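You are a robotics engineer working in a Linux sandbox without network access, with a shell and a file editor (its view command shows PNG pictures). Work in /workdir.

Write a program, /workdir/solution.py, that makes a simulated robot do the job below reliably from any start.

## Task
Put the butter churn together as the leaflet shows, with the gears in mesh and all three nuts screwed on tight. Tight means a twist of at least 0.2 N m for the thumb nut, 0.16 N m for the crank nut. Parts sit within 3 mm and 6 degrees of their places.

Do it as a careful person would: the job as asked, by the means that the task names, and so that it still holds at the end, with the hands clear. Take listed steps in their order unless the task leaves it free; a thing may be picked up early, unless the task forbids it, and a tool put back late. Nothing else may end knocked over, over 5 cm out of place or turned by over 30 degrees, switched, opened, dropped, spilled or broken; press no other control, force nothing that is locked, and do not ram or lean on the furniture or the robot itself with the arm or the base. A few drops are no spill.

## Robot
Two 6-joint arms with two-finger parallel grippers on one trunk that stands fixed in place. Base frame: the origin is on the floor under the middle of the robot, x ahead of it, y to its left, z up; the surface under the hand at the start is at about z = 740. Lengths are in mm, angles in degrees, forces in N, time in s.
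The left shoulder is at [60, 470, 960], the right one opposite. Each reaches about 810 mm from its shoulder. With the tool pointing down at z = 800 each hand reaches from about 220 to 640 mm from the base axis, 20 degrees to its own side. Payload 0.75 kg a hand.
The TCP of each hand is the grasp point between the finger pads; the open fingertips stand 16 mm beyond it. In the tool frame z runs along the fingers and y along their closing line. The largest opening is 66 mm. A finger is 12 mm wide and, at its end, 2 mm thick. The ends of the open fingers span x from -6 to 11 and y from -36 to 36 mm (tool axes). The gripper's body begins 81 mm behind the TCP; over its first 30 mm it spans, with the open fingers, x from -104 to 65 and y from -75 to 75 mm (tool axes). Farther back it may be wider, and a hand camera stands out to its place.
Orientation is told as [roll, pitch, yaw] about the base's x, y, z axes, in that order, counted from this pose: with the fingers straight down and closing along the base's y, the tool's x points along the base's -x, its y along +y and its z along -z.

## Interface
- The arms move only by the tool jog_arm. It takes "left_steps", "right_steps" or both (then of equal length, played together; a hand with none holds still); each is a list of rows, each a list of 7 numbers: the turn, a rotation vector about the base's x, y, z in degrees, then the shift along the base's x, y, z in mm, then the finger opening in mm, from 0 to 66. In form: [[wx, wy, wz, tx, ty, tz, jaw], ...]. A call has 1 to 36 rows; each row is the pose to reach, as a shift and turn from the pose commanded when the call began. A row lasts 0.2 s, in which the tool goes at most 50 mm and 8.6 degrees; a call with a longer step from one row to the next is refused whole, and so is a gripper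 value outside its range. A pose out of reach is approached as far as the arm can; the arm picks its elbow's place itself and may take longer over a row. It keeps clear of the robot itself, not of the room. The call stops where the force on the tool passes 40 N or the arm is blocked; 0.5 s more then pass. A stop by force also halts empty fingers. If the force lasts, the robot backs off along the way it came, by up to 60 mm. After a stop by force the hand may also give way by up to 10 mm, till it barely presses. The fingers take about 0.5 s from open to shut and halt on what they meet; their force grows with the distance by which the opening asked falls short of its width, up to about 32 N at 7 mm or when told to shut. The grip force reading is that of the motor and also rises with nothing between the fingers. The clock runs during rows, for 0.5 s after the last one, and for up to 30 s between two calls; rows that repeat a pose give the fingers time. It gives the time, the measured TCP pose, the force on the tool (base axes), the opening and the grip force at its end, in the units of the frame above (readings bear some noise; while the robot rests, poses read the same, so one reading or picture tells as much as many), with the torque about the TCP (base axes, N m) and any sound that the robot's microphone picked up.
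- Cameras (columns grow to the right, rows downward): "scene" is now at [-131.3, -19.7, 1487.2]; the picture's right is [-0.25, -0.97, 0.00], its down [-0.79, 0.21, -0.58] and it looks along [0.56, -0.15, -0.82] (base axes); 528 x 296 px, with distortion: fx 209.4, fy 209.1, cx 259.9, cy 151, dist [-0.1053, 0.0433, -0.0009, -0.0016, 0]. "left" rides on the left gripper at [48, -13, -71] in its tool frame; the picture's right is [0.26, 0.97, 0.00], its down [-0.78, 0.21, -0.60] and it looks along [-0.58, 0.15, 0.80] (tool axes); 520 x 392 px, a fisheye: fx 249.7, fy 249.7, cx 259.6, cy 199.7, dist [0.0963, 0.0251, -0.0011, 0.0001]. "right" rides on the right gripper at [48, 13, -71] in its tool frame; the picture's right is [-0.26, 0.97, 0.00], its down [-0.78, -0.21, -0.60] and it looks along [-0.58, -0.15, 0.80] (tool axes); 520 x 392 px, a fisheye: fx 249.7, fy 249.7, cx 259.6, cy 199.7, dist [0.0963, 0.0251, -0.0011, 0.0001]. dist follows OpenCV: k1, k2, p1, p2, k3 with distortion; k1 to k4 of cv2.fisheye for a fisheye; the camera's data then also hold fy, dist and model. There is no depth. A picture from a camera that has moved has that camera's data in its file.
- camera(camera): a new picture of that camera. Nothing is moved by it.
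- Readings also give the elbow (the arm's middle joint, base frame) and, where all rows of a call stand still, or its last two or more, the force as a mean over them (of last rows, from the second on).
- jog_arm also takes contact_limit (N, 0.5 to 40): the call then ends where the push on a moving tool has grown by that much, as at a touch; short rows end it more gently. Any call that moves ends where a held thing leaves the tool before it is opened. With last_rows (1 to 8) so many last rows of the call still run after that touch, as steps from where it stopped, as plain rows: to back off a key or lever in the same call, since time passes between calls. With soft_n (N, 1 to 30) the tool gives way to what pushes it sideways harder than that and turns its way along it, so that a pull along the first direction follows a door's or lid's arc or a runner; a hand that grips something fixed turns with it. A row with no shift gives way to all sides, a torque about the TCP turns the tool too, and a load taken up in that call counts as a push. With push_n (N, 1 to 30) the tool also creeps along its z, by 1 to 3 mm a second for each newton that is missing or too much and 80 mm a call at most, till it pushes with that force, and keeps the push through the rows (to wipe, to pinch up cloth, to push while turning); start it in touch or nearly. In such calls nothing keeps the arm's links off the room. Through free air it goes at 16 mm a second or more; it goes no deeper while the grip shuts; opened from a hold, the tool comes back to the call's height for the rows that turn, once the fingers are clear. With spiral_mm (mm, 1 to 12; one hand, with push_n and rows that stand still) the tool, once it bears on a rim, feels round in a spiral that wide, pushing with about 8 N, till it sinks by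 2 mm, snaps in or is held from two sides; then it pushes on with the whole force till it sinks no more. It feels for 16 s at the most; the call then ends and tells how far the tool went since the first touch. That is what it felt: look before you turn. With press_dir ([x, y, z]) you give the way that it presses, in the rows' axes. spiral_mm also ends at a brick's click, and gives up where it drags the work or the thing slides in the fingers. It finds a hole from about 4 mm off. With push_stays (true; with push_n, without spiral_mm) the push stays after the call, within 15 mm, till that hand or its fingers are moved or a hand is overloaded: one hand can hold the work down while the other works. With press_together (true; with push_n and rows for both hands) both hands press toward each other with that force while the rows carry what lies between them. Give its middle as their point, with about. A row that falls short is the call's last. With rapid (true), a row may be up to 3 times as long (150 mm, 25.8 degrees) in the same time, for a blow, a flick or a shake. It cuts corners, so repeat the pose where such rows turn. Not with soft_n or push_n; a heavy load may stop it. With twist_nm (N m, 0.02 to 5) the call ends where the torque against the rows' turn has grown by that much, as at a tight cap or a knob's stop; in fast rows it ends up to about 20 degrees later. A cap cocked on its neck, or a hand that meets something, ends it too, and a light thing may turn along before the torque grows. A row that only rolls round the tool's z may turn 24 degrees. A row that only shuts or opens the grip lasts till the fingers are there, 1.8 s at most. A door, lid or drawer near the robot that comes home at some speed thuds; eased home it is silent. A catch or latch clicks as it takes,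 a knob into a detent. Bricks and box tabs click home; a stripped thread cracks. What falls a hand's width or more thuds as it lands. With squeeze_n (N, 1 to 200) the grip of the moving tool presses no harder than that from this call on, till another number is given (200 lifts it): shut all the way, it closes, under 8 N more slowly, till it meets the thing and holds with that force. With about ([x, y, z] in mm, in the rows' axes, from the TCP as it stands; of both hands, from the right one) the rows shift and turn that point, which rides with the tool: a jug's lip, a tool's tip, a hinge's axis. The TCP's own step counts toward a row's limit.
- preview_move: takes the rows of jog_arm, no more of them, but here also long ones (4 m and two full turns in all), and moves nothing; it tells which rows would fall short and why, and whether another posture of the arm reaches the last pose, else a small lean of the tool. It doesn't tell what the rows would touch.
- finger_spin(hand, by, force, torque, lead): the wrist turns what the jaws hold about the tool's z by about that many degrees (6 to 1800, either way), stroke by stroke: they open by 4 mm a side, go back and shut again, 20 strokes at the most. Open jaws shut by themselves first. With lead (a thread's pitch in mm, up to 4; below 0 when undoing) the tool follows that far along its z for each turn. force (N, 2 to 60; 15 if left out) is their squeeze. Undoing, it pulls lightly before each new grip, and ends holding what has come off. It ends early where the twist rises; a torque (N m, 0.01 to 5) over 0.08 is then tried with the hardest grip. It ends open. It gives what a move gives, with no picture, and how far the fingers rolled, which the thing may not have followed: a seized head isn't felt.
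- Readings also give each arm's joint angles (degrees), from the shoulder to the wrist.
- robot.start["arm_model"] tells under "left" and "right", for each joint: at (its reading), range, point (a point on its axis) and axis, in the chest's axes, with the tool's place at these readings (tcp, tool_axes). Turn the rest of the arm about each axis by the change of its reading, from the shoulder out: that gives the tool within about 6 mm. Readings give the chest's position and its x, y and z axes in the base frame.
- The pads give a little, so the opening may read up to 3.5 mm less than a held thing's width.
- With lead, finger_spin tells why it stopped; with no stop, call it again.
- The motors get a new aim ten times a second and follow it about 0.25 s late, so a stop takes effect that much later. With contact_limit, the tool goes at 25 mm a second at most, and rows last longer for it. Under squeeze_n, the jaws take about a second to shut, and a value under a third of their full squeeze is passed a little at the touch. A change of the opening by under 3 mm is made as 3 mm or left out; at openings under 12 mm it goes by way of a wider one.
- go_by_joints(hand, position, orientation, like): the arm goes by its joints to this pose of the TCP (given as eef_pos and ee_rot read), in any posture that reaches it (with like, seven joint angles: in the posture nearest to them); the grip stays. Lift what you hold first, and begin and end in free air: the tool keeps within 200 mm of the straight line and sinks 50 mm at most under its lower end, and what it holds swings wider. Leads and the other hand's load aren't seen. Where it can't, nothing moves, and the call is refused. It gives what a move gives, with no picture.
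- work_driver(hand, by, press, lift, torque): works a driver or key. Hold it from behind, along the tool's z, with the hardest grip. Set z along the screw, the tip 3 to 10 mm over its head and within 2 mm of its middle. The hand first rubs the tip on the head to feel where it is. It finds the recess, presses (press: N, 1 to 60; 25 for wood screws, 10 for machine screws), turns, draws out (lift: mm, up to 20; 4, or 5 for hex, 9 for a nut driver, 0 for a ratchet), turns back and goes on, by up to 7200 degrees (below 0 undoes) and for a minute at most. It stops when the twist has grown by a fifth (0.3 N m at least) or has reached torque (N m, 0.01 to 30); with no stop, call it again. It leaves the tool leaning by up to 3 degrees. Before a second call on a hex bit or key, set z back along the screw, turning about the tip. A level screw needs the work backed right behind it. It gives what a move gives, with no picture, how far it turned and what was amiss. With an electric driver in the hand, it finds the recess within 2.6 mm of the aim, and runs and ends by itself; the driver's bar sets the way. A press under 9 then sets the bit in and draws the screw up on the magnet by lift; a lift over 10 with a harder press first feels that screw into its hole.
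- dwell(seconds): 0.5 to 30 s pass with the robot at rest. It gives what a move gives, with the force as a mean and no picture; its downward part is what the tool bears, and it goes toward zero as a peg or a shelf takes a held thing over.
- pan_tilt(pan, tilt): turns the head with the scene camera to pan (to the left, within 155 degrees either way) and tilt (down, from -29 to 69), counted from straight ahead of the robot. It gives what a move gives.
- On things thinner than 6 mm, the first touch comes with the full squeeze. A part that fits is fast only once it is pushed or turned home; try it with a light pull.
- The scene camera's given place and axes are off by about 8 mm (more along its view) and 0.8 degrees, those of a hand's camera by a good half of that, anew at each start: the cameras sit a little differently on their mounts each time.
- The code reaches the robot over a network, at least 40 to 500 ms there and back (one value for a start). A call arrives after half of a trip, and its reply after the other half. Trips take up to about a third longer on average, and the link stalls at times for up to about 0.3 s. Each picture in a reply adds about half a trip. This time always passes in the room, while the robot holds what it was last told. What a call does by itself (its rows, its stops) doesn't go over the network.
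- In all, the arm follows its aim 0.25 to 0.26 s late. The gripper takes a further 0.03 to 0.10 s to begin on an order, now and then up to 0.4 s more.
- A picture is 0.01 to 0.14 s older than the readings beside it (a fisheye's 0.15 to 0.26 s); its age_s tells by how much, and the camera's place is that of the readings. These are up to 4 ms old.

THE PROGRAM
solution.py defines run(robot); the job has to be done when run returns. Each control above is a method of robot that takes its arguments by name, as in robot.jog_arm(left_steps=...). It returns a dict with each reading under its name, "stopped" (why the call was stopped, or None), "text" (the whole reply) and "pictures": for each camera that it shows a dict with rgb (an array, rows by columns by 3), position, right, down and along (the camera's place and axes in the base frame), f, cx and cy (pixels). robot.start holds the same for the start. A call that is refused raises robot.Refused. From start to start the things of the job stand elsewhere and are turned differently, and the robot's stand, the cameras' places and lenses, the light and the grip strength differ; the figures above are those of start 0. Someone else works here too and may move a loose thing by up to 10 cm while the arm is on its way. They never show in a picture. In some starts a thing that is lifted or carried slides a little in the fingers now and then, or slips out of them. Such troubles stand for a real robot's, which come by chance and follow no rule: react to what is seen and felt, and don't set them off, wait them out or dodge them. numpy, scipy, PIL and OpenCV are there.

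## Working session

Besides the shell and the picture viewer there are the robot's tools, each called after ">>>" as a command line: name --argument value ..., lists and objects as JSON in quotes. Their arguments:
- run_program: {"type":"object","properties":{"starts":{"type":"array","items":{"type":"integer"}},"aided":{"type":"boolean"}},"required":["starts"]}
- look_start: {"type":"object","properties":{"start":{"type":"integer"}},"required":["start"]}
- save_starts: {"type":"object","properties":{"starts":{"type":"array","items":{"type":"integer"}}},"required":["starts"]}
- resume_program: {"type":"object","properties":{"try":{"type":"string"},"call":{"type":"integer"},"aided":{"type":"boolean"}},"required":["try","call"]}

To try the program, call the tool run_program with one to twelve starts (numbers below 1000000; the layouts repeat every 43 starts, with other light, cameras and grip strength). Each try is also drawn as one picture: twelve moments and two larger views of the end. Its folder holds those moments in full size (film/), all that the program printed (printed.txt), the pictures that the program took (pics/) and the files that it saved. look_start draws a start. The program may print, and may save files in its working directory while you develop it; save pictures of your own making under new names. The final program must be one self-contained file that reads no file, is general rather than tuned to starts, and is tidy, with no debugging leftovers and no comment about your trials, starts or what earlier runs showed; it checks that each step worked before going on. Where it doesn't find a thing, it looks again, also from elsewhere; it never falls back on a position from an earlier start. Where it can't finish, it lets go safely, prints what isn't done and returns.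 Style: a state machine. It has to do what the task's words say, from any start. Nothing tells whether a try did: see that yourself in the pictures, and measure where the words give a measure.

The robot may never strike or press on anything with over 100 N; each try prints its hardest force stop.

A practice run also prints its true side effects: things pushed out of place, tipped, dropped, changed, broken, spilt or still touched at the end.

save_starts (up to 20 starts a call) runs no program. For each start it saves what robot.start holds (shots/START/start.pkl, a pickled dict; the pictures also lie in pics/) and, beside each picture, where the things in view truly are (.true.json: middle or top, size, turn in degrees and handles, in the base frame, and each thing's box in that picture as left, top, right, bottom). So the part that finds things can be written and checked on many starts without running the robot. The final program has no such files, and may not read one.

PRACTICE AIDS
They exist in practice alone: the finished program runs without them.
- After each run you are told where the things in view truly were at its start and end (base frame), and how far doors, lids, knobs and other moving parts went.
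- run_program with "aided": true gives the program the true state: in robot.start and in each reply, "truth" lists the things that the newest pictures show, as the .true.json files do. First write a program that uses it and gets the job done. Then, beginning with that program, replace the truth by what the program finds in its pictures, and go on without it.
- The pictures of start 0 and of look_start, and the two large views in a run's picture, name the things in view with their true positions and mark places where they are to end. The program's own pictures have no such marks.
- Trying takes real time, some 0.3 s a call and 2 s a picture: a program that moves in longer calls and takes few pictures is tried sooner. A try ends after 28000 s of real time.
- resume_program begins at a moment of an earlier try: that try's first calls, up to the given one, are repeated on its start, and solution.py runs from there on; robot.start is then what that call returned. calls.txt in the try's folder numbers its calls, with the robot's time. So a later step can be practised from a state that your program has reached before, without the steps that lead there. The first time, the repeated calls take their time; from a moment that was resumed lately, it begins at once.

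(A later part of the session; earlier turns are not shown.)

```bash
cd /workdir; wc -l src/*; cat src/p1_geo.py src/p2_parts.py
```

```text
  271 src/p1_geo.py
  232 src/p2_parts.py
  259 src/p3_sight.py
  327 src/p4_arm.py
  170 src/p5_bench.py
  352 src/p6_hand.py
  306 src/p7_job.py
 1917 total
import functools
import itertools
from collections import Counter, namedtuple

import cv2
import numpy as np
from scipy.ndimage import maximum_filter1d
from scipy.spatial.transform import Rotation

UP = np.array([0.0, 0.0, 1.0])


# ---------------------------------------------------------------- poses

def turn(vector):
    """Rotation matrix of a rotation vector in degrees."""
    return cv2.Rodrigues(np.radians(np.asarray(vector, float)))[0]


def turn_of(matrix):
    return Rotation.from_matrix(matrix).as_rotvec(degrees=True)


def pose(place=(0, 0, 0), axes=None):
    T = np.eye(4)
    T[:3, 3] = place
    if axes is not None:
        T[:3, :3] = axes
    return T


def upright(x, y, z, yaw=0.0):
    return pose((x, y, z), turn((0, 0, yaw)))


def nudge(step):
    """Small pose from three shifts and three turns."""
    return pose(step[:3], turn(step[3:]))


def step_of(T):
    return np.r_[T[:3, 3], turn_of(T[:3, :3])]


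def inv(T):
    return pose(-T[:3, :3].T @ T[:3, 3], T[:3, :3].T)


def apply(T, points):
    return np.asarray(points, float) @ T[:3, :3].T + T[:3, 3]


def carry_over(T):
    """Matrix that restates a small step, given in the axes of T, in the outer axes."""
    R = T[:3, :3]
    return np.block([[R, np.radians(np.cross(T[:3, 3], R.T).T)], [np.zeros((3, 3)), R]])


def spread(*deviations, about=(0, 0, 0)):
    """Covariance of a step, from its deviations in shift and in turn about a point."""
    lever = carry_over(pose(about))
    return lever @ np.diag(np.square(np.array(deviations, float))) @ lever.T


def shifted(T, shift):
    return pose(T[:3, 3] + np.asarray(shift, float), T[:3, :3])


def between(A, B, share):
    swing = turn_of(B[:3, :3] @ A[:3, :3].T)
    return pose(A[:3, 3] + share * (B - A)[:3, 3], turn(share * swing) @ A[:3, :3])


def apart(A, B):
    """Level distance between two poses."""
    return norm((A - B)[:2, 3])


def unit(v):
    return v / np.linalg.norm(v, axis=-1, keepdims=True)


def norm(v):
    return float(np.linalg.norm(v))


def wrap(angle, period=360.0):
    return (angle + period / 2) % period - period / 2


def yaw_of(T):
    return float(np.degrees(np.arctan2(T[1, 0] - T[0, 1], T[0, 0] + T[1, 1])))


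def tilt_of(T):
    return float(np.degrees(np.arccos(np.clip(T[2, 2], -1, 1))))


def bearing(v):
    return float(np.degrees(np.arctan2(v[1], v[0])))


# ---------------------------------------------------------------- shapes

class Solid:
    """Convex body between a lower and an upper outline, perhaps with a hole."""

    def __init__(self, low, high, circle=None, hole=None, tag='', smooth=False):
        self.low, self.high, self.circle = np.asarray(low, float), np.asarray(high, float), circle
        self.hole, self.tag, self.smooth = hole, tag, smooth or circle is not None
        along = np.roll(self.low, -1, 0) - self.low
        sides = unit(np.cross(along, self.high - self.low))
        self.normals = np.vstack([sides, UP, -UP])
        self.offsets = np.r_[(sides * self.low).sum(1), self.high[0, 2], -self.low[0, 2]]

    def distance(self, points):
        """Roughly how far each point lies outside the body."""
        if self.circle is None:
            outside = (points @ self.normals.T - self.offsets).max(1)
        else:
            x, y, r0, r1 = self.circle
            z0, z1, z = self.low[0, 2], self.high[0, 2], points[:, 2]
            wall = np.hypot(points[:, 0] - x, points[:, 1] - y) - np.interp(z, (z0, z1), (r0, r1))
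            outside = np.maximum(wall, np.maximum(z0 - z, z - z1))
        return outside if self.hole is None else np.maximum(outside, -self.hole.distance(points))

    def skin(self, spacing):
        """Points all over the body's sides."""
        levels = np.linspace(0, 1, int(np.ceil((self.high - self.low)[0, 2] / spacing)) + 1)
        rings = [self.low + level * (self.high - self.low) for level in levels]
        if self.circle is not None:
            return np.vstack([ring[::3] for ring in rings])
        return np.vstack([np.linspace(p, q, int(norm(q - p) / spacing) + 1, endpoint=False)
                          for ring in rings for p, q in zip(ring, np.roll(ring, -1, 0))])

    def span(self, points, rays, margin):
        """The stretch of each ray that lies in the body, shrunk by the margin."""
        rate = rays @ self.normals.T
        rate[np.abs(rate) < 1e-9] = 1e-9
        t = (self.offsets - margin - points @ self.normals.T) / rate
        return np.maximum(np.where(rate < 0, t, -1e9).max(1), 0), np.where(rate > 0, t, 1e9).min(1)

    def hides(self, points, rays, lengths, margin):
        a, b = self.span(points, rays, margin)
        b = np.minimum(b, lengths)
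        depth = b - a
        if self.hole is not None:
            c, d = self.hole.span(points, rays, -margin - 0.1)
            depth = depth - np.maximum(np.minimum(b, d) - np.maximum(a, c), 0)
        return depth > 0.01

    def rim(self, upper, spacing):
        """Points along one outline, with their directions."""
        ring = self.high if upper else self.low
        if self.circle is not None:
            x, y, r = self.circle[0], self.circle[1], self.circle[3 if upper else 2]
            a = np.linspace(0, 2 * np.pi, max(16, int(2 * np.pi * r / spacing + 0.37)), endpoint=False)
            return (np.c_[x + r * np.cos(a), y + r * np.sin(a), np.full(len(a), ring[0, 2])],
                    np.c_[-np.sin(a), np.cos(a), 0 * a])
        parts = [segment(p, q, spacing) for p, q in zip(ring, np.roll(ring, -1, 0))]
        return np.vstack([p for p, _ in parts]), np.vstack([d for _, d in parts])

    def flanks(self, eye, spacing):
        """Points on the upright edges, or on the contour of a round body."""
        if self.circle is not None:
            x, y, r0, r1 = self.circle
            z0, z1 = self.low[0, 2], self.high[0, 2]
            d = np.hypot(eye[0] - x, eye[1] - y)
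            c = (r0 + (r1 - r0) * (eye[2] - z0) / (z1 - z0)) / max(d, 1e-6)
            pairs = []
            for sign in (1, -1) if abs(c) < 1 else ():
                a = np.arctan2(eye[1] - y, eye[0] - x) + sign * np.arccos(c)
                pairs.append([np.array([x + r * np.cos(a), y + r * np.sin(a), z]) for r, z in ((r0, z0), (r1, z1))])
        else:
            facing = self.normals[:-2] @ eye > self.offsets[:-2]
            keep = facing != np.roll(facing, 1) if self.smooth else facing | np.roll(facing, 1)
            pairs = list(zip(self.low[keep], self.high[keep]))
        parts = [segment(p, q, spacing) for p, q in pairs]
        empty = [np.zeros((0, 3))]
        return np.vstack([p for p, _ in parts] + empty), np.vstack([d for _, d in parts] + empty)


def segment(p, q, spacing):
    count = max(1, int(norm(q - p) / spacing + 0.37))
    t = (np.arange(count)[:, None] + 0.5) / count
    return p + t * (q - p), np.tile(unit(q - p), (count, 1))


def cylinder(r, z0, z1, at=(0, 0), top=None, **more):
    top = r if top is None else top
    a = np.linspace(0, 2 * np.pi, 24 if r < 20 else 64, endpoint=False)
    low, high = (np.c_[at[0] + k * np.cos(a), at[1] + k * np.sin(a), np.full(len(a), z)] for k, z in ((r, z0), (top, z1)))
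    return Solid(low, high, circle=(at[0], at[1], r, top), **more)


def prism(outline, z0, z1, top=None, **more):
    top = outline if top is None else top
    return Solid(np.c_[outline, np.full(len(outline), z0)], np.c_[top, np.full(len(outline), z1)], **more)


def square(side):
    return side / 2 * np.array([[1.0, 1], [-1, 1], [-1, -1], [1, -1]])


def bar(p, q, width):
    p, q = np.asarray(p, float), np.asarray(q, float)
    side = unit(np.array([p[1] - q[1], q[0] - p[0]])) * width / 2
    return np.array([p - side, q - side, q + side, p + side])


def rounded(length, width, radius):
    a = np.linspace(0, np.pi / 2, 7)
    return np.vstack([(square(2)[k] * (length / 2 - radius, width / 2 - radius))
                      + radius * np.c_[np.cos(a + k * np.pi / 2), np.sin(a + k * np.pi / 2)] for k in range(4)])


def tooth(angle, root, tip, root_width, tip_width):
    outline = np.array([[root, -root_width / 2], [tip, -tip_width / 2], [tip, tip_width / 2], [root, root_width / 2]])
    return outline @ turn((0, 0, angle))[:2, :2].T


class Shape:
    """A union of solids and its edges. Faint edges don't show in pictures; bare solids lack the thing's colour."""

    def __init__(self, solids, spacing=1.5, clear=False, faint=(), bare=(), lines=()):
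        self.solids, self.spacing, self.clear, self.faint, self.bare = solids, spacing, clear, faint, bare
        points, directions, tags = [], [], []
        for solid in solids:
            for body, name in ((solid, solid.tag), (solid.hole, solid.tag + ' hole')):
                for upper in (True, False) if body is not None else ():
                    p, d = body.rim(upper, spacing * (2 if np.ptp(body.low[:, 0]) > 80 else 1))
                    out = np.cross(d, UP)
                    filled = sum(self.distance(p + a * out + b * UP) < 0 for a in (0.12, -0.12) for b in (0.12, -0.12))
                    crease = filled % 2 == 1
                    points.append(p[crease])
                    directions.append(d[crease])
                    tags += [name + (' top' if upper else ' foot')] * int(crease.sum())
        for radius, height in lines:
            p, d = cylinder(radius, 0, height).rim(True, 2 * spacing)
            points.append(p)
            directions.append(d)
            tags += ['line'] * len(p)
        self.points, self.directions, self.tags = np.vstack(points), np.vstack(directions), np.array(tags)
        self.radius, self.height = np.hypot(*self.points[:, :2].T).max(), self.points[:, 2].max()
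        self.heart = self.points[self.painted(self.tags)].mean(0)

    def painted(self, tags):
        return np.array([tag.split()[0] not in self.bare for tag in tags], bool)

    def distance(self, points):
        return np.min([solid.distance(points) for solid in self.solids], 0)

    def skin(self, spacing):
        return np.vstack([solid.skin(spacing) for solid in self.solids])

    def hides(self, points, eye, margin=0.15):
        hidden = np.zeros(len(points), bool)
        if not self.clear:
            lengths = np.linalg.norm(eye - points, axis=1)
            rays = (eye - points) / lengths[:, None]
            for solid in self.solids:
                hidden |= solid.hides(points, rays, lengths, margin)
        return hidden

    def edges(self, eye):
        flanks = [solid.flanks(eye, self.spacing) for solid in self.solids]
        tags = [solid.tag + ' side' for solid, (p, _) in zip(self.solids, flanks) for _ in p]
        tags = np.r_[self.tags, np.array(tags, str)]
        keep = ~np.isin(tags, self.faint)
        return (np.vstack([self.points] + [p for p, _ in flanks])[keep],
                np.vstack([self.directions] + [d for _, d in flanks])[keep], tags[keep])
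# ---------------------------------------------------------------- the churn's parts
# Each part has its origin under its bore. The frame's front faces its -x.

TABLE = 740.0
TRAY_FLOOR = 6.0
PLATE = 10.2
POST = np.array([22.1, 64.3])
POST_TOP, STUD_TOP = 133.0, 148.5
BRIDGE = 7.7
PIN = np.array([-42.7, 0.0])
PIN_TOP = 43.9


def frame_shape():
    solids = [prism(rounded(139.7, 176, 20.3) + (0.66, 0), 0, PLATE, smooth=True, tag='plate'),
              cylinder(55, PLATE, 15.6, hole=cylinder(51.1, PLATE, 15.6), tag='ring')]
    for side in (1, -1):
        solids += [cylinder(6.2, PLATE, POST_TOP, POST * (1, side), tag='post'),
                   cylinder(3.9, POST_TOP, STUD_TOP, POST * (1, side), tag='stud')]
    return Shape(solids, 2.0, faint=('ring foot', 'ring hole foot', 'post foot'), bare=('stud',))


def jar_shape():
    return Shape([cylinder(50, 0.5, 100, tag='wall')], 2.5, clear=True, lines=[(50.3, height) for height in (30, 50, 70)])


def paddle_shape():
    solids = [cylinder(4.85, 0, 119.7, tag='shaft'), prism(square(7), 119.7, 140.3, tag='square'),
              cylinder(7.75, 16.8, 75, tag='wood')]
    for low, high in ((18.4, 41.9), (48.8, 70.3)):
        solids += [prism(bar(-end, end, 3.5), low, high, tag='blade') for end in 33.75 * np.eye(2)]
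    return Shape(solids, bare=('shaft', 'square'))


def paddle_end_shape():
    return Shape([prism(square(7), 139.7, 140.3, tag='end')], 0.4)


def lid_shape():
    return Shape([cylinder(51.2, 7.4, 10.6, tag='disc'),
                  cylinder(11.7, 10.6, 27, hole=cylinder(5.3, 10.6, 27), tag='hub')])


def bridge_shape():
    solids = [cylinder(13.1, 0, BRIDGE, hole=cylinder(7.5, 0, BRIDGE), tag='hub'),
              cylinder(10.8, 0, BRIDGE, PIN, tag='boss'), prism(bar((-8, 0), PIN, 17.7), 0, BRIDGE, tag='arm'),
              cylinder(4.0, BRIDGE, 37.2, PIN, tag='pin'), cylinder(3.3, 37.2, PIN_TOP, PIN, tag='thread')]
    for eye in (POST, POST * (1, -1)):
        solids += [cylinder(11.9, 0, BRIDGE, eye, hole=cylinder(5.5, 0, BRIDGE, eye), tag='eye'),
                   prism(bar(8 * unit(eye), eye - 6 * unit(eye), 15.3), 0, BRIDGE, tag='arm')]
    return Shape(solids, bare=('pin', 'thread'))


def thumb_nut_shape():
    return Shape([cylinder(14.2, 5.4, 14.9, hole=cylinder(4.05, 5.4, 14.9), tag='knurl')], 1.0)


def small_gear_shape():
    solids = [cylinder(9.64, 0, 16.8, hole=prism(square(7.2), 0, 16.8), tag='hub')]
    return Shape(solids + [prism(tooth(30 * k, 9.3, 13.85, 2.9, 0.6), 0, 8.9, tag='tooth') for k in range(12)], 1.0)


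def large_gear_shape():
    solids = [cylinder(27.95, 0, 8.5, tag='disc'), cylinder(12, 8.5, 20.7, tag='hub'),
              prism(square(14.1), 20.7, 26.4, hole=prism(square(8.8), 20.7, 26.4), tag='square'),
              prism(square(14.1), 26.4, 27.4, top=square(11), hole=prism(square(8.8), 26.4, 27.4), tag='bevel')]
    return Shape(solids + [prism(tooth(6 + 12 * k, 27.75, 31.9, 3.0, 0.6), 0, 8.5, tag='tooth') for k in range(30)])


def crank_shape():
    knob, weight = (46.1, 0), (-35.1, 0)
    return Shape([cylinder(15, 0, 5.5, hole=prism(square(14.9), 0, 5.5), tag='eye'),
                  prism(bar((9, 0), knob, 12.4), 0, 5.5, tag='arm'), prism(bar((-9, 0), weight, 12.4), 0, 5.5, tag='arm'),
                  cylinder(8.7, 5.5, 31.6, knob, top=9.2, tag='knob'), cylinder(13.8, 0, 11.6, weight, tag='weight'),
                  cylinder(13.8, 11.6, 13.6, weight, top=12.4, tag='cap')], bare=('eye', 'arm', 'weight', 'cap'))


def crank_nut_shape():
    return Shape([cylinder(13.1, 5, 14.3, tag='knurl'), cylinder(13.1, 14.3, 16.5, top=9, tag='dome')], 1.0)


def tray_shape(length, width, height):
    """A tray's rim."""
    hollow = prism(rounded(length - 8, width - 8, 14), -50, height + 50, smooth=True)
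    return Shape([prism(rounded(length, width, 18), 0, height, hole=hollow, smooth=True, tag='rim')], 3.0,
                 faint=('rim foot', 'rim side'))


@functools.lru_cache(None)
def finger_shape(opening):
    """Both fingers in the tool's axes."""
    solids = []
    for side in (1, -1):
        def section(x0, x1, inner, outer):
            y0, y1 = sorted((side * (opening / 2 + inner), side * (opening / 2 + outer)))
            return np.array([[x1, y1], [x0, y1], [x0, y0], [x1, y0]])
        middle = section(-21.1, 19.1, 5.42, 25.75)
        solids += [prism(middle, -38, 16.2, top=section(-1.44, 8.48, 0.05, 1.76), smooth=True, tag='wedge'),
                   prism(section(-27.35, 26, 7.2, 34), -55, -38, top=middle, smooth=True, tag='root'),
                   prism(section(-36, 0, 6, 34), -81, -55, top=section(-27.35, 0, 7.2, 34), smooth=True, tag='root')]
    return Shape(solids, 1.0, faint=('wedge foot', 'root foot', 'root top', 'root side'))


@functools.lru_cache(None)
def hand_skin(opening):
    """Points all over the hand in the tool's axes, and the gap that each should keep from other things."""
    body = np.array([[65.0, 75], [-104, 75], [-104, -75], [65, -75]])
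    points = np.vstack([finger_shape(opening).skin(7), cylinder(20, -81, -55, (48, 0)).skin(15),
                        cylinder(45, -230, -111).skin(25)] + [prism(k * body, -111, -81).skin(20) for k in (1, 0.75, 0.5)])
    return points, np.clip(1.5 + 0.12 * (16 - points[:, 2]), 1.5, 11)


def green(r, g, b):
    return ((g - np.maximum(r, b)) / (g + 10) - 0.04) / 0.1


def red(r, g, b):
    return ((r - np.maximum(g, b)) / (r + 10) - 0.25) / 0.2


def brass(r, g, b):
    return ((np.minimum(r, g) - b) / (g + 10) - 0.2) / 0.2


def wood(r, g, b):
    return ((r - b) / (r + 10) - 0.15) / 0.15


def white(r, g, b):
    return (r / (b + 10) - 0.76) / 0.12


def grey(r, g, b):
    return np.minimum(1.6 - green(r, g, b), (np.minimum(r, b) - 35) / 25)


def black(r, g, b):
    most, least = np.maximum(np.maximum(r, g), b), np.minimum(np.minimum(r, g), b)
    return np.minimum((140 - most) / 50, (0.4 - (most - least) / (most + 20)) / 0.15)


def dark(r, g, b):
    return (110 - np.maximum(np.maximum(r, g), b)) / 40


def stack(*steps):
    """A plain stand-in for a round part, from the radius and top of each step."""
    feet = [0] + [top for _, top in steps]
    return Shape([cylinder(radius, foot, top, tag='step') for (radius, top), foot in zip(steps, feet)])


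class Thing:
    """Something on the table, how to tell it in a picture, and what is known of its place.

    least is the share of its edges that a picture must match where it is expected, and telling the score
    that it needs elsewhere; yaws are those to try in a search; twins are turns after which it looks nearly
    the same. Besides its pose it has a 'local' one in the frame while it is on the churn, and a 'held' one
    in the tool while it is carried.
    """

    def __init__(self, name, shape, colour, least, telling, yaws=(0,), rough=None, twins=()):
        self.name, self.shape, self.colour, self.least, self.telling = name, shape, colour, least, telling
        self.yaws, self.rough, self.twins = yaws, rough or shape, twins
        self.round = len(yaws) == 1 and not twins
        self.pose, self.sure, self.misses = None, False, []
        self.local, self.held = None, None


# The fingertips close 'at' this place, 'tip' mm high where the part is 'top' mm high, and then read 'width'.
# 'yaws' is None where any will do; 'pinch' is the point of the tool that meets the part.
Grip = namedtuple('Grip', 'at tip top opening width lean yaws pinch', defaults=(0, None, (3, 0, 9)))
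# A part meets what it goes 'on' at 'entry' mm above its 'place' in the frame, and fits every 'period' degrees.
# The hand steers by the 'guide'. A part with a 'door' comes in from that side instead of from above.
Seat = namedtuple('Seat', 'place entry on guide period door', defaults=('frame', 'frame', None, None))
# A nut runs down in about 'turn' degrees, and is then tightened to 'twist'; 'needed' is the least that will do.
Thread = namedtuple('Thread', 'turn twist needed')
PITCH = 1.25


class Part(Thing):
    """A thing that goes onto the frame, with the hand that puts it there."""

    def __init__(self, side, grip, seat, *looks, thread=None, **more):
        super().__init__(*looks, **more)
        self.side, self.grip, self.seat, self.thread = side, grip, seat, thread
        self.grasped, self.score, self.turned, self.done = None, 0.0, 0.0, False
        self.skin = self.rough.skin(12)

    @property
    def leeway(self):
        """How far it can still slide down in the fingers."""
        pinched = apply(inv(self.grasped), self.grip.pinch)[2]
        return max(self.grip.top - pinched + 7, 1.0)

    @property
    def still_to_go(self):
        """How far a nut has yet to go down its thread."""
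        return PITCH * max(self.thread.turn - self.turned, 0) / 360

    def could_hang(self, held):
        """Whether it can have slid to this pose in the tool without falling out."""
        slide = apply(inv(held), self.grip.pinch) - apply(inv(self.grasped), self.grip.pinch)
        return norm(slide[:2]) < 7 and -7 < slide[2] < self.leeway + 2


def churn_parts():
    """The parts in the leaflet's order."""
    top, on_axis = POST_TOP + BRIDGE, (0, 0, 9)
    crank_yaws = [side + skew for side in (0, 180) for skew in (0, 15, -15, 30, -30)]
    thumb_nuts = [
        Part('right', Grip((0, 0), 4.5, 15, 44, 26.5, pinch=on_axis), Seat((POST[0], side * POST[1], top), 7.4, guide='bridge'),
             name, thumb_nut_shape(), brass, 0.65, 1.9, rough=stack((14.2, 14.9)), thread=Thread(2035, 0.3, 0.2))
        for name, side in (('first thumb nut', -1), ('second thumb nut', 1))]
    return [
        Part('left', Grip((0, -48.6), 71, 100, 26, 4.0, 20), Seat((0, 0, 11.5), 5.0, door=(100, 0, 40)),
             'jar', jar_shape(), None, 0.42, 0.95),
        Part('left', Grip((0, 0), 103, 141, 36, 8.6, 20), Seat((0, 0, 18), 10.0, 'jar'),
             'paddle', paddle_shape(), wood, 0.42, 1.15, range(0, 90, 15)),
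        Part('left', Grip((0, 0), 12.8, 27, 44, 22.6, 10), Seat((0, 0, 106), 53.0, 'paddle'),
             'lid', lid_shape(), None, 0.55, 1.25),
        Part('right', Grip((-24, 0), 0.6, 8, 36, 17.5, 10, (0, 180)), Seat((0, 0, POST_TOP), 15.5, period=360),
             'bridge', bridge_shape(), green, 0.5, 1.4, range(0, 360, 10)),
        *thumb_nuts,
        Part('right', Grip((0, 0), 10.3, 17, 36, 17.9), Seat((0, 0, top), 18.3, 'paddle', 'bridge', 90),
             'small gear', small_gear_shape(), brass, 0.45, 0.82, rough=stack((12.5, 8.9), (9.6, 16.8)), twins=(30, 60)),
        Part('right', Grip((0, 0), 11.8, 21, 40, 23.4), Seat((*PIN, top), 36.2, 'bridge', 'bridge', 12),
             'large gear', large_gear_shape(), red, 0.42, 0.85, rough=stack((30.5, 8.5), (12, 20.7), (8, 27.4)),
             twins=range(12, 180, 12)),
        Part('right', Grip((0, 0), 0.7, 6, 46, 28.9, 0, crank_yaws), Seat((*PIN, top + 21), 6.7, 'large gear', 'large gear', 90),
             'crank', crank_shape(), wood, 0.45, 1.2, range(0, 360, 10)),
        Part('right', Grip((0, 0), 7.5, 15, 40, 24.7, pinch=on_axis), Seat((*PIN, POST_TOP + 37.2), 6.9, 'large gear', 'large gear'),
             'crank nut', crank_nut_shape(), black, 0.55, 2.0, thread=Thread(1920, 0.26, 0.16))]
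```

```bash
cd /workdir; cat src/p6_hand.py
```

```text
# ---------------------------------------------------------------- a hand at work

CLEAR = 10.0
BACK_OFF = 70.0
LIFT = 40.0
SEATED = 3.0
STROKE = 158.0
FINGERTIP = 16.2
PAD_MIDDLE = 3.0

Grasp = namedtuple('Grasp', 'cost thing grip tool')


def backed(T, distance):
    return T @ pose((0, 0, -distance))


def raised(T, height):
    return shifted(T, height * UP)


def grasp_pose(thing, grip, yaw, lean):
    """The tool's pose in the axes of the thing that it pinches."""
    axes = turn((0, 0, yaw)) @ turn((0, -lean, 0)) @ DOWN
    point = np.r_[grip.at, grip.tip + (FINGERTIP - grip.pinch[2]) * np.cos(np.radians(lean)) + 5.5 * np.sin(np.radians(lean))]
    return pose(turn((0, 0, yaw * thing.round)) @ point - axes @ grip.pinch, axes)


class Hand(Arm):
    """An arm that knows the bench and handles its things."""

    def __init__(self, robot, side, bench):
        super().__init__(robot, side)
        self.bench, self.sign = bench, np.sign(self.chain.shoulder[1])
        self.idle_twists = [-0.13]

    # -- getting about

    def room(self, T, opening, without=None):
        points, margins = hand_skin(round(opening))
        return self.bench.gap(apply(T, points), margins, without)

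    def within_reach(self, T):
        """The pose, drawn toward the shoulder if need be."""
        out = self.chain.wrist(T) - self.chain.shoulder
        excess = norm(out[:2]) - np.sqrt(max(REACH ** 2 - out[2] ** 2, 0))
        return shifted(T, -max(excess, 0) * unit(out * (1, 1, 0)))

    def cleared(self, T):
        """The pose, raised till the hand and its load are well clear of all things, even if the load slides."""
        part = self.cargo
        for height in range(0, 300, 6):
            U = self.within_reach(raised(T, height))
            if self.room(U, max(self.jaw, self.opening)) >= CLEAR and (
                    part is None or self.bench.gap(apply(raised(U @ part.held, -part.leeway), part.skin)) >= CLEAR):
                break
        return U

    def go(self, goal):
        """Goes to a pose, over whatever is in the way."""
        if not self.sure:
            self.anchor()
        way = self.way(goal)
        lifts = maximum_filter1d([(self.cleared(T) - T)[2, 3] for T in way], 5)
        lifts = np.minimum(np.maximum.accumulate(lifts), np.maximum.accumulate(lifts[::-1])[::-1])
        path = [self.within_reach(raised(T, lift)) for T, lift in zip(way, lifts)]
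        if lifts[0] > 0:
            self.travel(path[0], 20)
        self.follow([self.pose, *path[1:]], 35 if self.cargo is None else 25)
        if lifts[-1] > 0:
            self.travel(goal, 15)

    def park(self):
        place = np.array([330, self.sign * 380, 1010.0])
        if norm(self.pose[:3, 3] - place) > 25:
            self.jaw = OPEN
            self.go(pose(place, self.axes(place, 0, -self.sign * 20)))
        self.sure = False

    def view(self, place, distance, lean=0, roll=0, gauge=False):
        """A picture with this place in the part of it that the fingers leave free."""
        offset = np.array([48, 0, -71]) + distance * np.array([-0.31, 0, 0.95])
        for lean in range(lean, 46):
            axes = self.axes(place, lean, roll)
            T = pose(place - axes @ offset, axes)
            if self.stretch(T) < REACH - 8:
                break
        self.jaw = OPEN
        self.go(self.cleared(T))
        return self.snap(gauge)

    def strain(self, poses, opening, without=None, roll=0.0):
        """How awkward it is to work through these poses: infinite where they are out of reach or blocked."""
        if max(map(self.stretch, poses)) > REACH - 2:
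            return np.inf
        joints = self.joints_for(poses[0])
        room = min(self.room(T, opening, without) for T in poses)
        if room < -2 or (joints < self.chain.limits[:, 0] + 8).any() or (joints > self.chain.limits[:, 1] - 8).any():
            return np.inf
        points = apply(poses[0], hand_skin(round(opening))[0])
        beyond = (points[:, 0] - 0.58 * (points[:, 2] - TABLE)).max() - 645
        return abs(joints[5] - roll) / 60 + 0.8 * max(6 - room, 0) + np.clip(beyond / 15, 0, 2)

    # -- taking

    def best_grasp(self, thing, grip):
        heading = bearing(thing.pose[:3, 3] - self.chain.shoulder) - yaw_of(thing.pose)
        best = Grasp(np.inf, thing, grip, None)
        for lean, yaw in itertools.product(range(grip.lean, 39, 3), grip.yaws or heading + np.arange(-150, 151, 15)):
            cost = (lean - grip.lean) / 10 + 3 * (lean > 0 and not any(grip.pinch[:2]))
            if cost < best.cost:
                tool = grasp_pose(thing, grip, yaw, lean)
                T = thing.pose @ tool
                cost += self.strain([T, backed(T, BACK_OFF / 2), backed(T, BACK_OFF), raised(T, LIFT)], grip.opening, thing)
                best = min(best, Grasp(cost, thing, grip, tool), key=lambda grasp: grasp.cost)
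        return best

    def reach_for(self, grasp):
        """Brings the open fingers around a thing, looking twice on the way."""
        thing, self.jaw = grasp.thing, grasp.grip.opening
        self.go(backed(thing.pose @ grasp.tool, BACK_OFF))
        for doubt, distance, pace in ((RESTING, 28, 20), (KNOWN, 5, 10)):
            fit = self.bench.measure(self.snap(), thing, levelled(thing.pose), doubt)
            if not fit.good:
                thing.sure = False
                raise Trouble(f'the {thing.name} is not where it was')
            thing.pose = fit.seen
            self.travel(backed(thing.pose @ grasp.tool, distance), pace)
        self.settle(thing.pose @ grasp.tool, grasp.grip.pinch, (0.6, 0.8, 1))

    def clasp(self, name, width):
        if abs(self.grip(0) - width) > 2.8:
            raise Trouble(f'the fingers closed to {self.opening:.0f} mm, not on the {name}')

    def pick_up(self, grasp):
        part = grasp.thing
        self.reach_for(grasp)
        self.clasp(part.name, part.grip.width)
        held = inv(self.pose) @ part.pose
        part.held = part.grasped = shifted(held, (0, -apply(held @ grasp.tool, part.grip.pinch)[1], 0))
        self.cargo, part.score = part, np.inf
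        self.travel(raised(self.pose, LIFT), 12)
        self.check_hold(self.snap(), first=True)

    def check_hold(self, picture, first=False):
        """Sees how the load lies in the fingers, where it may have slid or swung."""
        part = self.cargo

        def measure(drop, slack):
            held = shifted(part.grasped, -drop * part.grasped[:3, 2])
            lever = carry_over(inv(held))
            doubt = lever @ spread(1.5 * slack, 1, 1.5 * slack, 1.5, 2.5 * slack, 2.5, about=part.grip.pinch) @ lever.T
            return self.bench.measure(picture, part, picture.tool @ held, doubt, VIEW_DOUBT / 100, first)
        fit, slid = measure(0, 1), False
        if first or fit.score < 0.9 * part.score:
            for other in (measure(drop, 3) for drop in np.arange(0, part.leeway, 7)):
                if other.score > (1.0 if slid else 1.08) * fit.score and part.could_hang(inv(picture.tool) @ other.seen):
                    fit, slid = other, True
        if fit.good:
            part.held, part.score = inv(picture.tool) @ fit.seen, fit.score
            part.grasped = part.held if slid or first else part.grasped
        part.pose = picture.tool @ part.held

    def release(self, opening):
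        """Lets go and draws the fingers back."""
        if self.cargo is not None:
            self.cargo.pose, self.cargo.held, self.cargo = self.pose @ self.cargo.held, None, None
        self.relax()
        self.grip(opening)
        self.travel(self.within_reach(backed(self.pose, 55)), 15)

    # -- putting down

    def holding(self, T):
        """The tool's pose that holds the load at T."""
        return T @ inv(self.cargo.held)

    def gap_to(self, T):
        """The shift and turn that would bring the load to T."""
        return self.miss(self.holding(T), self.cargo.held[:3, 3])

    def free_spot(self, taker, lane):
        """The nearest pose for the load that leaves room around it, and that the taker reaches with ease."""
        part, now = self.cargo, self.pose @ self.cargo.held
        spots = np.mgrid[240:500:20, -380:390:20].reshape(2, -1).T
        for spot in sorted(spots, key=lambda spot: norm(spot - now[:2, 3])):
            swing = bearing(spot - self.chain.shoulder[:2]) - bearing(now[:3, 3] - self.chain.shoulder)
            T = self.bench.rested(upright(*spot, TABLE, yaw_of(now) + swing))
            easy = taker.stretch(pose(apply(T, (0, 0, part.grip.tip + 90)), taker.axes(T[:3, 3], part.grip.lean))) < REACH - 25
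            if easy and self.bench.gap(apply(T, part.skin)) > 25 and not self.bench.hinders(part, T, lane):
                if self.strain([self.holding(raised(T, height)) for height in (0, LIFT)], part.grip.opening) < 4:
                    return T
        raise Trouble(f'there is no room to put the {part.name} down')

    def set_down(self, T):
        part = self.cargo
        self.go(self.holding(raised(T, 25)))
        self.check_hold(self.snap())
        self.travel(self.holding(raised(T, 6)), 10)
        for _ in range(4):
            before = self.gap_to(T)[2]
            self.dip((0, 0, min(before, 0) - 3), part.held[:3, 3])
            if self.gap_to(T)[2] < before + 1:
                break
        self.release(part.grip.opening)
        part.pose = self.bench.rested(part.pose)

    # -- putting on

    def see_churn(self, picture, guide):
        """Brings the churn's place up to date by one of its parts; tells whether that was there."""
        guide = self.bench.named[guide]
        for doubt in (KNOWN, RESTING):
            fit = self.bench.measure(picture, guide, levelled(guide.pose), doubt)
            if fit.good:
                self.bench.move_churn(fit.seen @ inv(guide.local))
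                break
        return fit.good

    def watch(self):
        picture = self.snap()
        self.check_hold(picture)
        return self.see_churn(picture, self.cargo.seat.guide)

    def best_seat(self):
        """The load's pose in the frame that this hand reaches most easily, or None if it is held badly for that."""
        part = self.cargo
        if part.thread and (tilt_of(pose(axes=DOWN) @ part.held) > 4.5 or norm(part.held[:2, 3]) > 2.0):
            return None
        seats = self.bench.seats(part)
        strains = [self.strain([self.holding(raised(self.bench.frame.pose @ seat, height)) for height in (0, part.seat.entry + 30)],
                               part.grip.opening, roll=-110 if part.thread else 0) for seat in seats]
        return seats[np.argmin(strains)] if min(strains) < np.inf else None

    def hover(self, seat):
        """Brings the load to just above where it meets its seat."""
        part, frame = self.cargo, self.bench.frame

        def above(height):
            return self.holding(raised(frame.pose @ seat, part.seat.entry + height))
        door = self.holding(shifted(frame.pose @ seat, frame.pose[:3, :3] @ part.seat.door)) if part.seat.door else above(24)
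        self.go(self.cleared(door))
        if not (self.watch() or self.watch()):
            frame.sure = False
            raise Trouble('the churn is not where it was')
        top = above(20 if part.seat.door else (self.pose - above(0))[2, 3])
        self.travel(top, 15)
        self.settle(top, part.held[:3, 3], (1.5, 3, 1.5), 3)
        self.watch()
        self.travel(above(10), 15)
        self.settle(above(6), part.held[:3, 3], (1.2, 2.5, 1.2), 4)
        self.watch()

    def feel_about(self, seat, attempt):
        """Lifts the load off what it has met, and comes down a little to one side."""
        if attempt % 3 == 0:
            self.watch()
        gap = self.gap_to(self.bench.frame.pose @ seat)
        aside = turn((0, 0, 137.5 * attempt)) @ (0.7 * np.sqrt(max(attempt - 2, 0)), 0, 0)
        period = self.cargo.seat.period
        twist = gap[5] + (0, 0, 3, -3, 6, -6)[attempt % 6] * (0.2 if period == 360 else 1) if period else 0
        self.peck(0.8 * (gap[:3] + aside) * (1, 1, 0), self.cargo.held[:3, 3], -twist * self.chain.sense)

    def lower(self, seat):
        """Feels the load onto what it goes on, and down till it sits."""
        part, attempts = self.cargo, 0
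        aim = height = -self.gap_to(self.bench.frame.pose @ seat)[2]
        while height > SEATED or (height < aim + 1.5 and height > -SEATED):
            gap = self.gap_to(self.bench.frame.pose @ seat)
            if height > aim + 3.5:
                if attempts == 18:
                    raise Trouble(f'the {part.name} stays {height:.0f} mm above its seat')
                self.feel_about(seat, attempts)
                attempts += 1
            elif 14 < height < part.seat.entry - 2:
                aim = max(height - 14, 6)
                centre = self.gap_to(self.bench.frame.pose @ pose(part.seat.place, seat[:3, :3]))[:2]
                self.slide(shifted(self.pose, np.r_[0.5 * (centre - np.clip(centre, -1.5, 1.5)), aim - height]))
            else:
                aim = min(max(height - 12, -4), part.seat.entry - 6, height - 3)
                self.dip(np.r_[gap[:2] * (height > part.seat.entry), aim - height], part.held[:3, 3])
            height = -self.gap_to(self.bench.frame.pose @ seat)[2]

    # -- screwing

    def start_thread(self, seat):
        """Stands the nut on its stud and gives it a first turn, which has to draw it down."""
        nut = self.cargo
        self.dip(self.gap_to(raised(self.bench.frame.pose @ seat, nut.seat.entry - 5))[:3], nut.held[:3, 3])
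        for attempt in range(7):
            self.watch()
            gap = self.gap_to(raised(self.bench.frame.pose @ seat, nut.seat.entry))
            if norm(gap[:2]) < 1.0 + 0.1 * attempt and abs(gap[2]) < SEATED:
                break
            self.peck(0.8 * gap[:3] * (1, 1, 0), nut.held[:3, 3])
        before, angle = self.pose, self.joints[5]
        self.roll(STROKE - angle, 12, twist_nm=0.15)
        nut.turned = self.joints[5] - angle
        if self.reply['stopped'] or (before - self.pose)[2, 3] < 0.45 * PITCH * nut.turned / 360:
            raise Trouble(f'the thread of the {nut.name} did not take')
        self.bench.mount(nut, self.pose @ nut.held)
        nut.held, self.cargo = None, None

    def around(self, nut, height=0.0):
        """The tool's pose, rolled as it is now, that pinches a nut on its stud."""
        height += nut.still_to_go + nut.grip.tip + 1 + FINGERTIP
        return nut.pose @ upright(0, 0, height, yaw_of(inv(nut.pose) @ self.pose @ pose(axes=DOWN))) @ pose(axes=DOWN)

    def regrip(self, nut, firmly=False):
        """Opens, rolls back and shuts again. A firm grip lies deeper, with the nut in the middle of the pads."""
        self.relax()
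        self.grip(nut.grip.opening - 4)
        self.settle(self.around(nut), nut.grip.pinch, (2, 2.5, 3))
        if norm(self.miss(self.around(nut), nut.grip.pinch)[:3]) > 5:
            raise Trouble(f'the fingers do not stay around the {nut.name}')
        self.roll(-STROKE - self.joints[5], 23)
        self.settle(self.around(nut) @ pose((-PAD_MIDDLE * firmly, 0, 2 * firmly)), nut.grip.pinch, (1, 1.5, 1.5))
        self.clasp(nut.name, nut.grip.width)

    def run_down(self, nut):
        """Turns a nut stroke by stroke till it is nearly down, and notes the twist that the wrist reads meanwhile."""
        while nut.turned < nut.thread.turn - 60:
            if self.joints[5] > STROKE - 25 or self.jaw > 0:
                self.regrip(nut)
            angle = self.joints[5]
            self.roll(min(STROKE - 12 - angle, nut.thread.turn - 50 - nut.turned), 16, twist_nm=0.15)
            nut.turned += self.joints[5] - angle
            if self.reply['stopped']:
                break
            self.idle_twists.append(self.twist)

    def wrench(self, nut):
        """Turns on in small steps till the nut is tight or the fingers slide over its knurl; gives the greatest twist."""
        self.regrip(nut, firmly=True)
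        most, borne = 0.0, 0
        while most < nut.thread.twist and borne < 70 and self.joints[5] < STROKE - 12 and self.opening > nut.grip.width - 2:
            step = 2.5 if most > 0.1 else 6
            self.roll(step, axis=PAD_MIDDLE)
            most = max(most, np.median(self.idle_twists) - self.twist)
            borne += step * (most > 0.1)
            nut.turned += step
        return most

    def tighten(self, nut):
        for _ in range(3):
            self.run_down(nut)
            twist = self.wrench(nut)
            if twist > nut.thread.needed + 0.02:
                break
        self.release(nut.grip.opening - 4)
        if twist < nut.thread.needed:
            raise Trouble(f'the {nut.name} is not tight yet')
```

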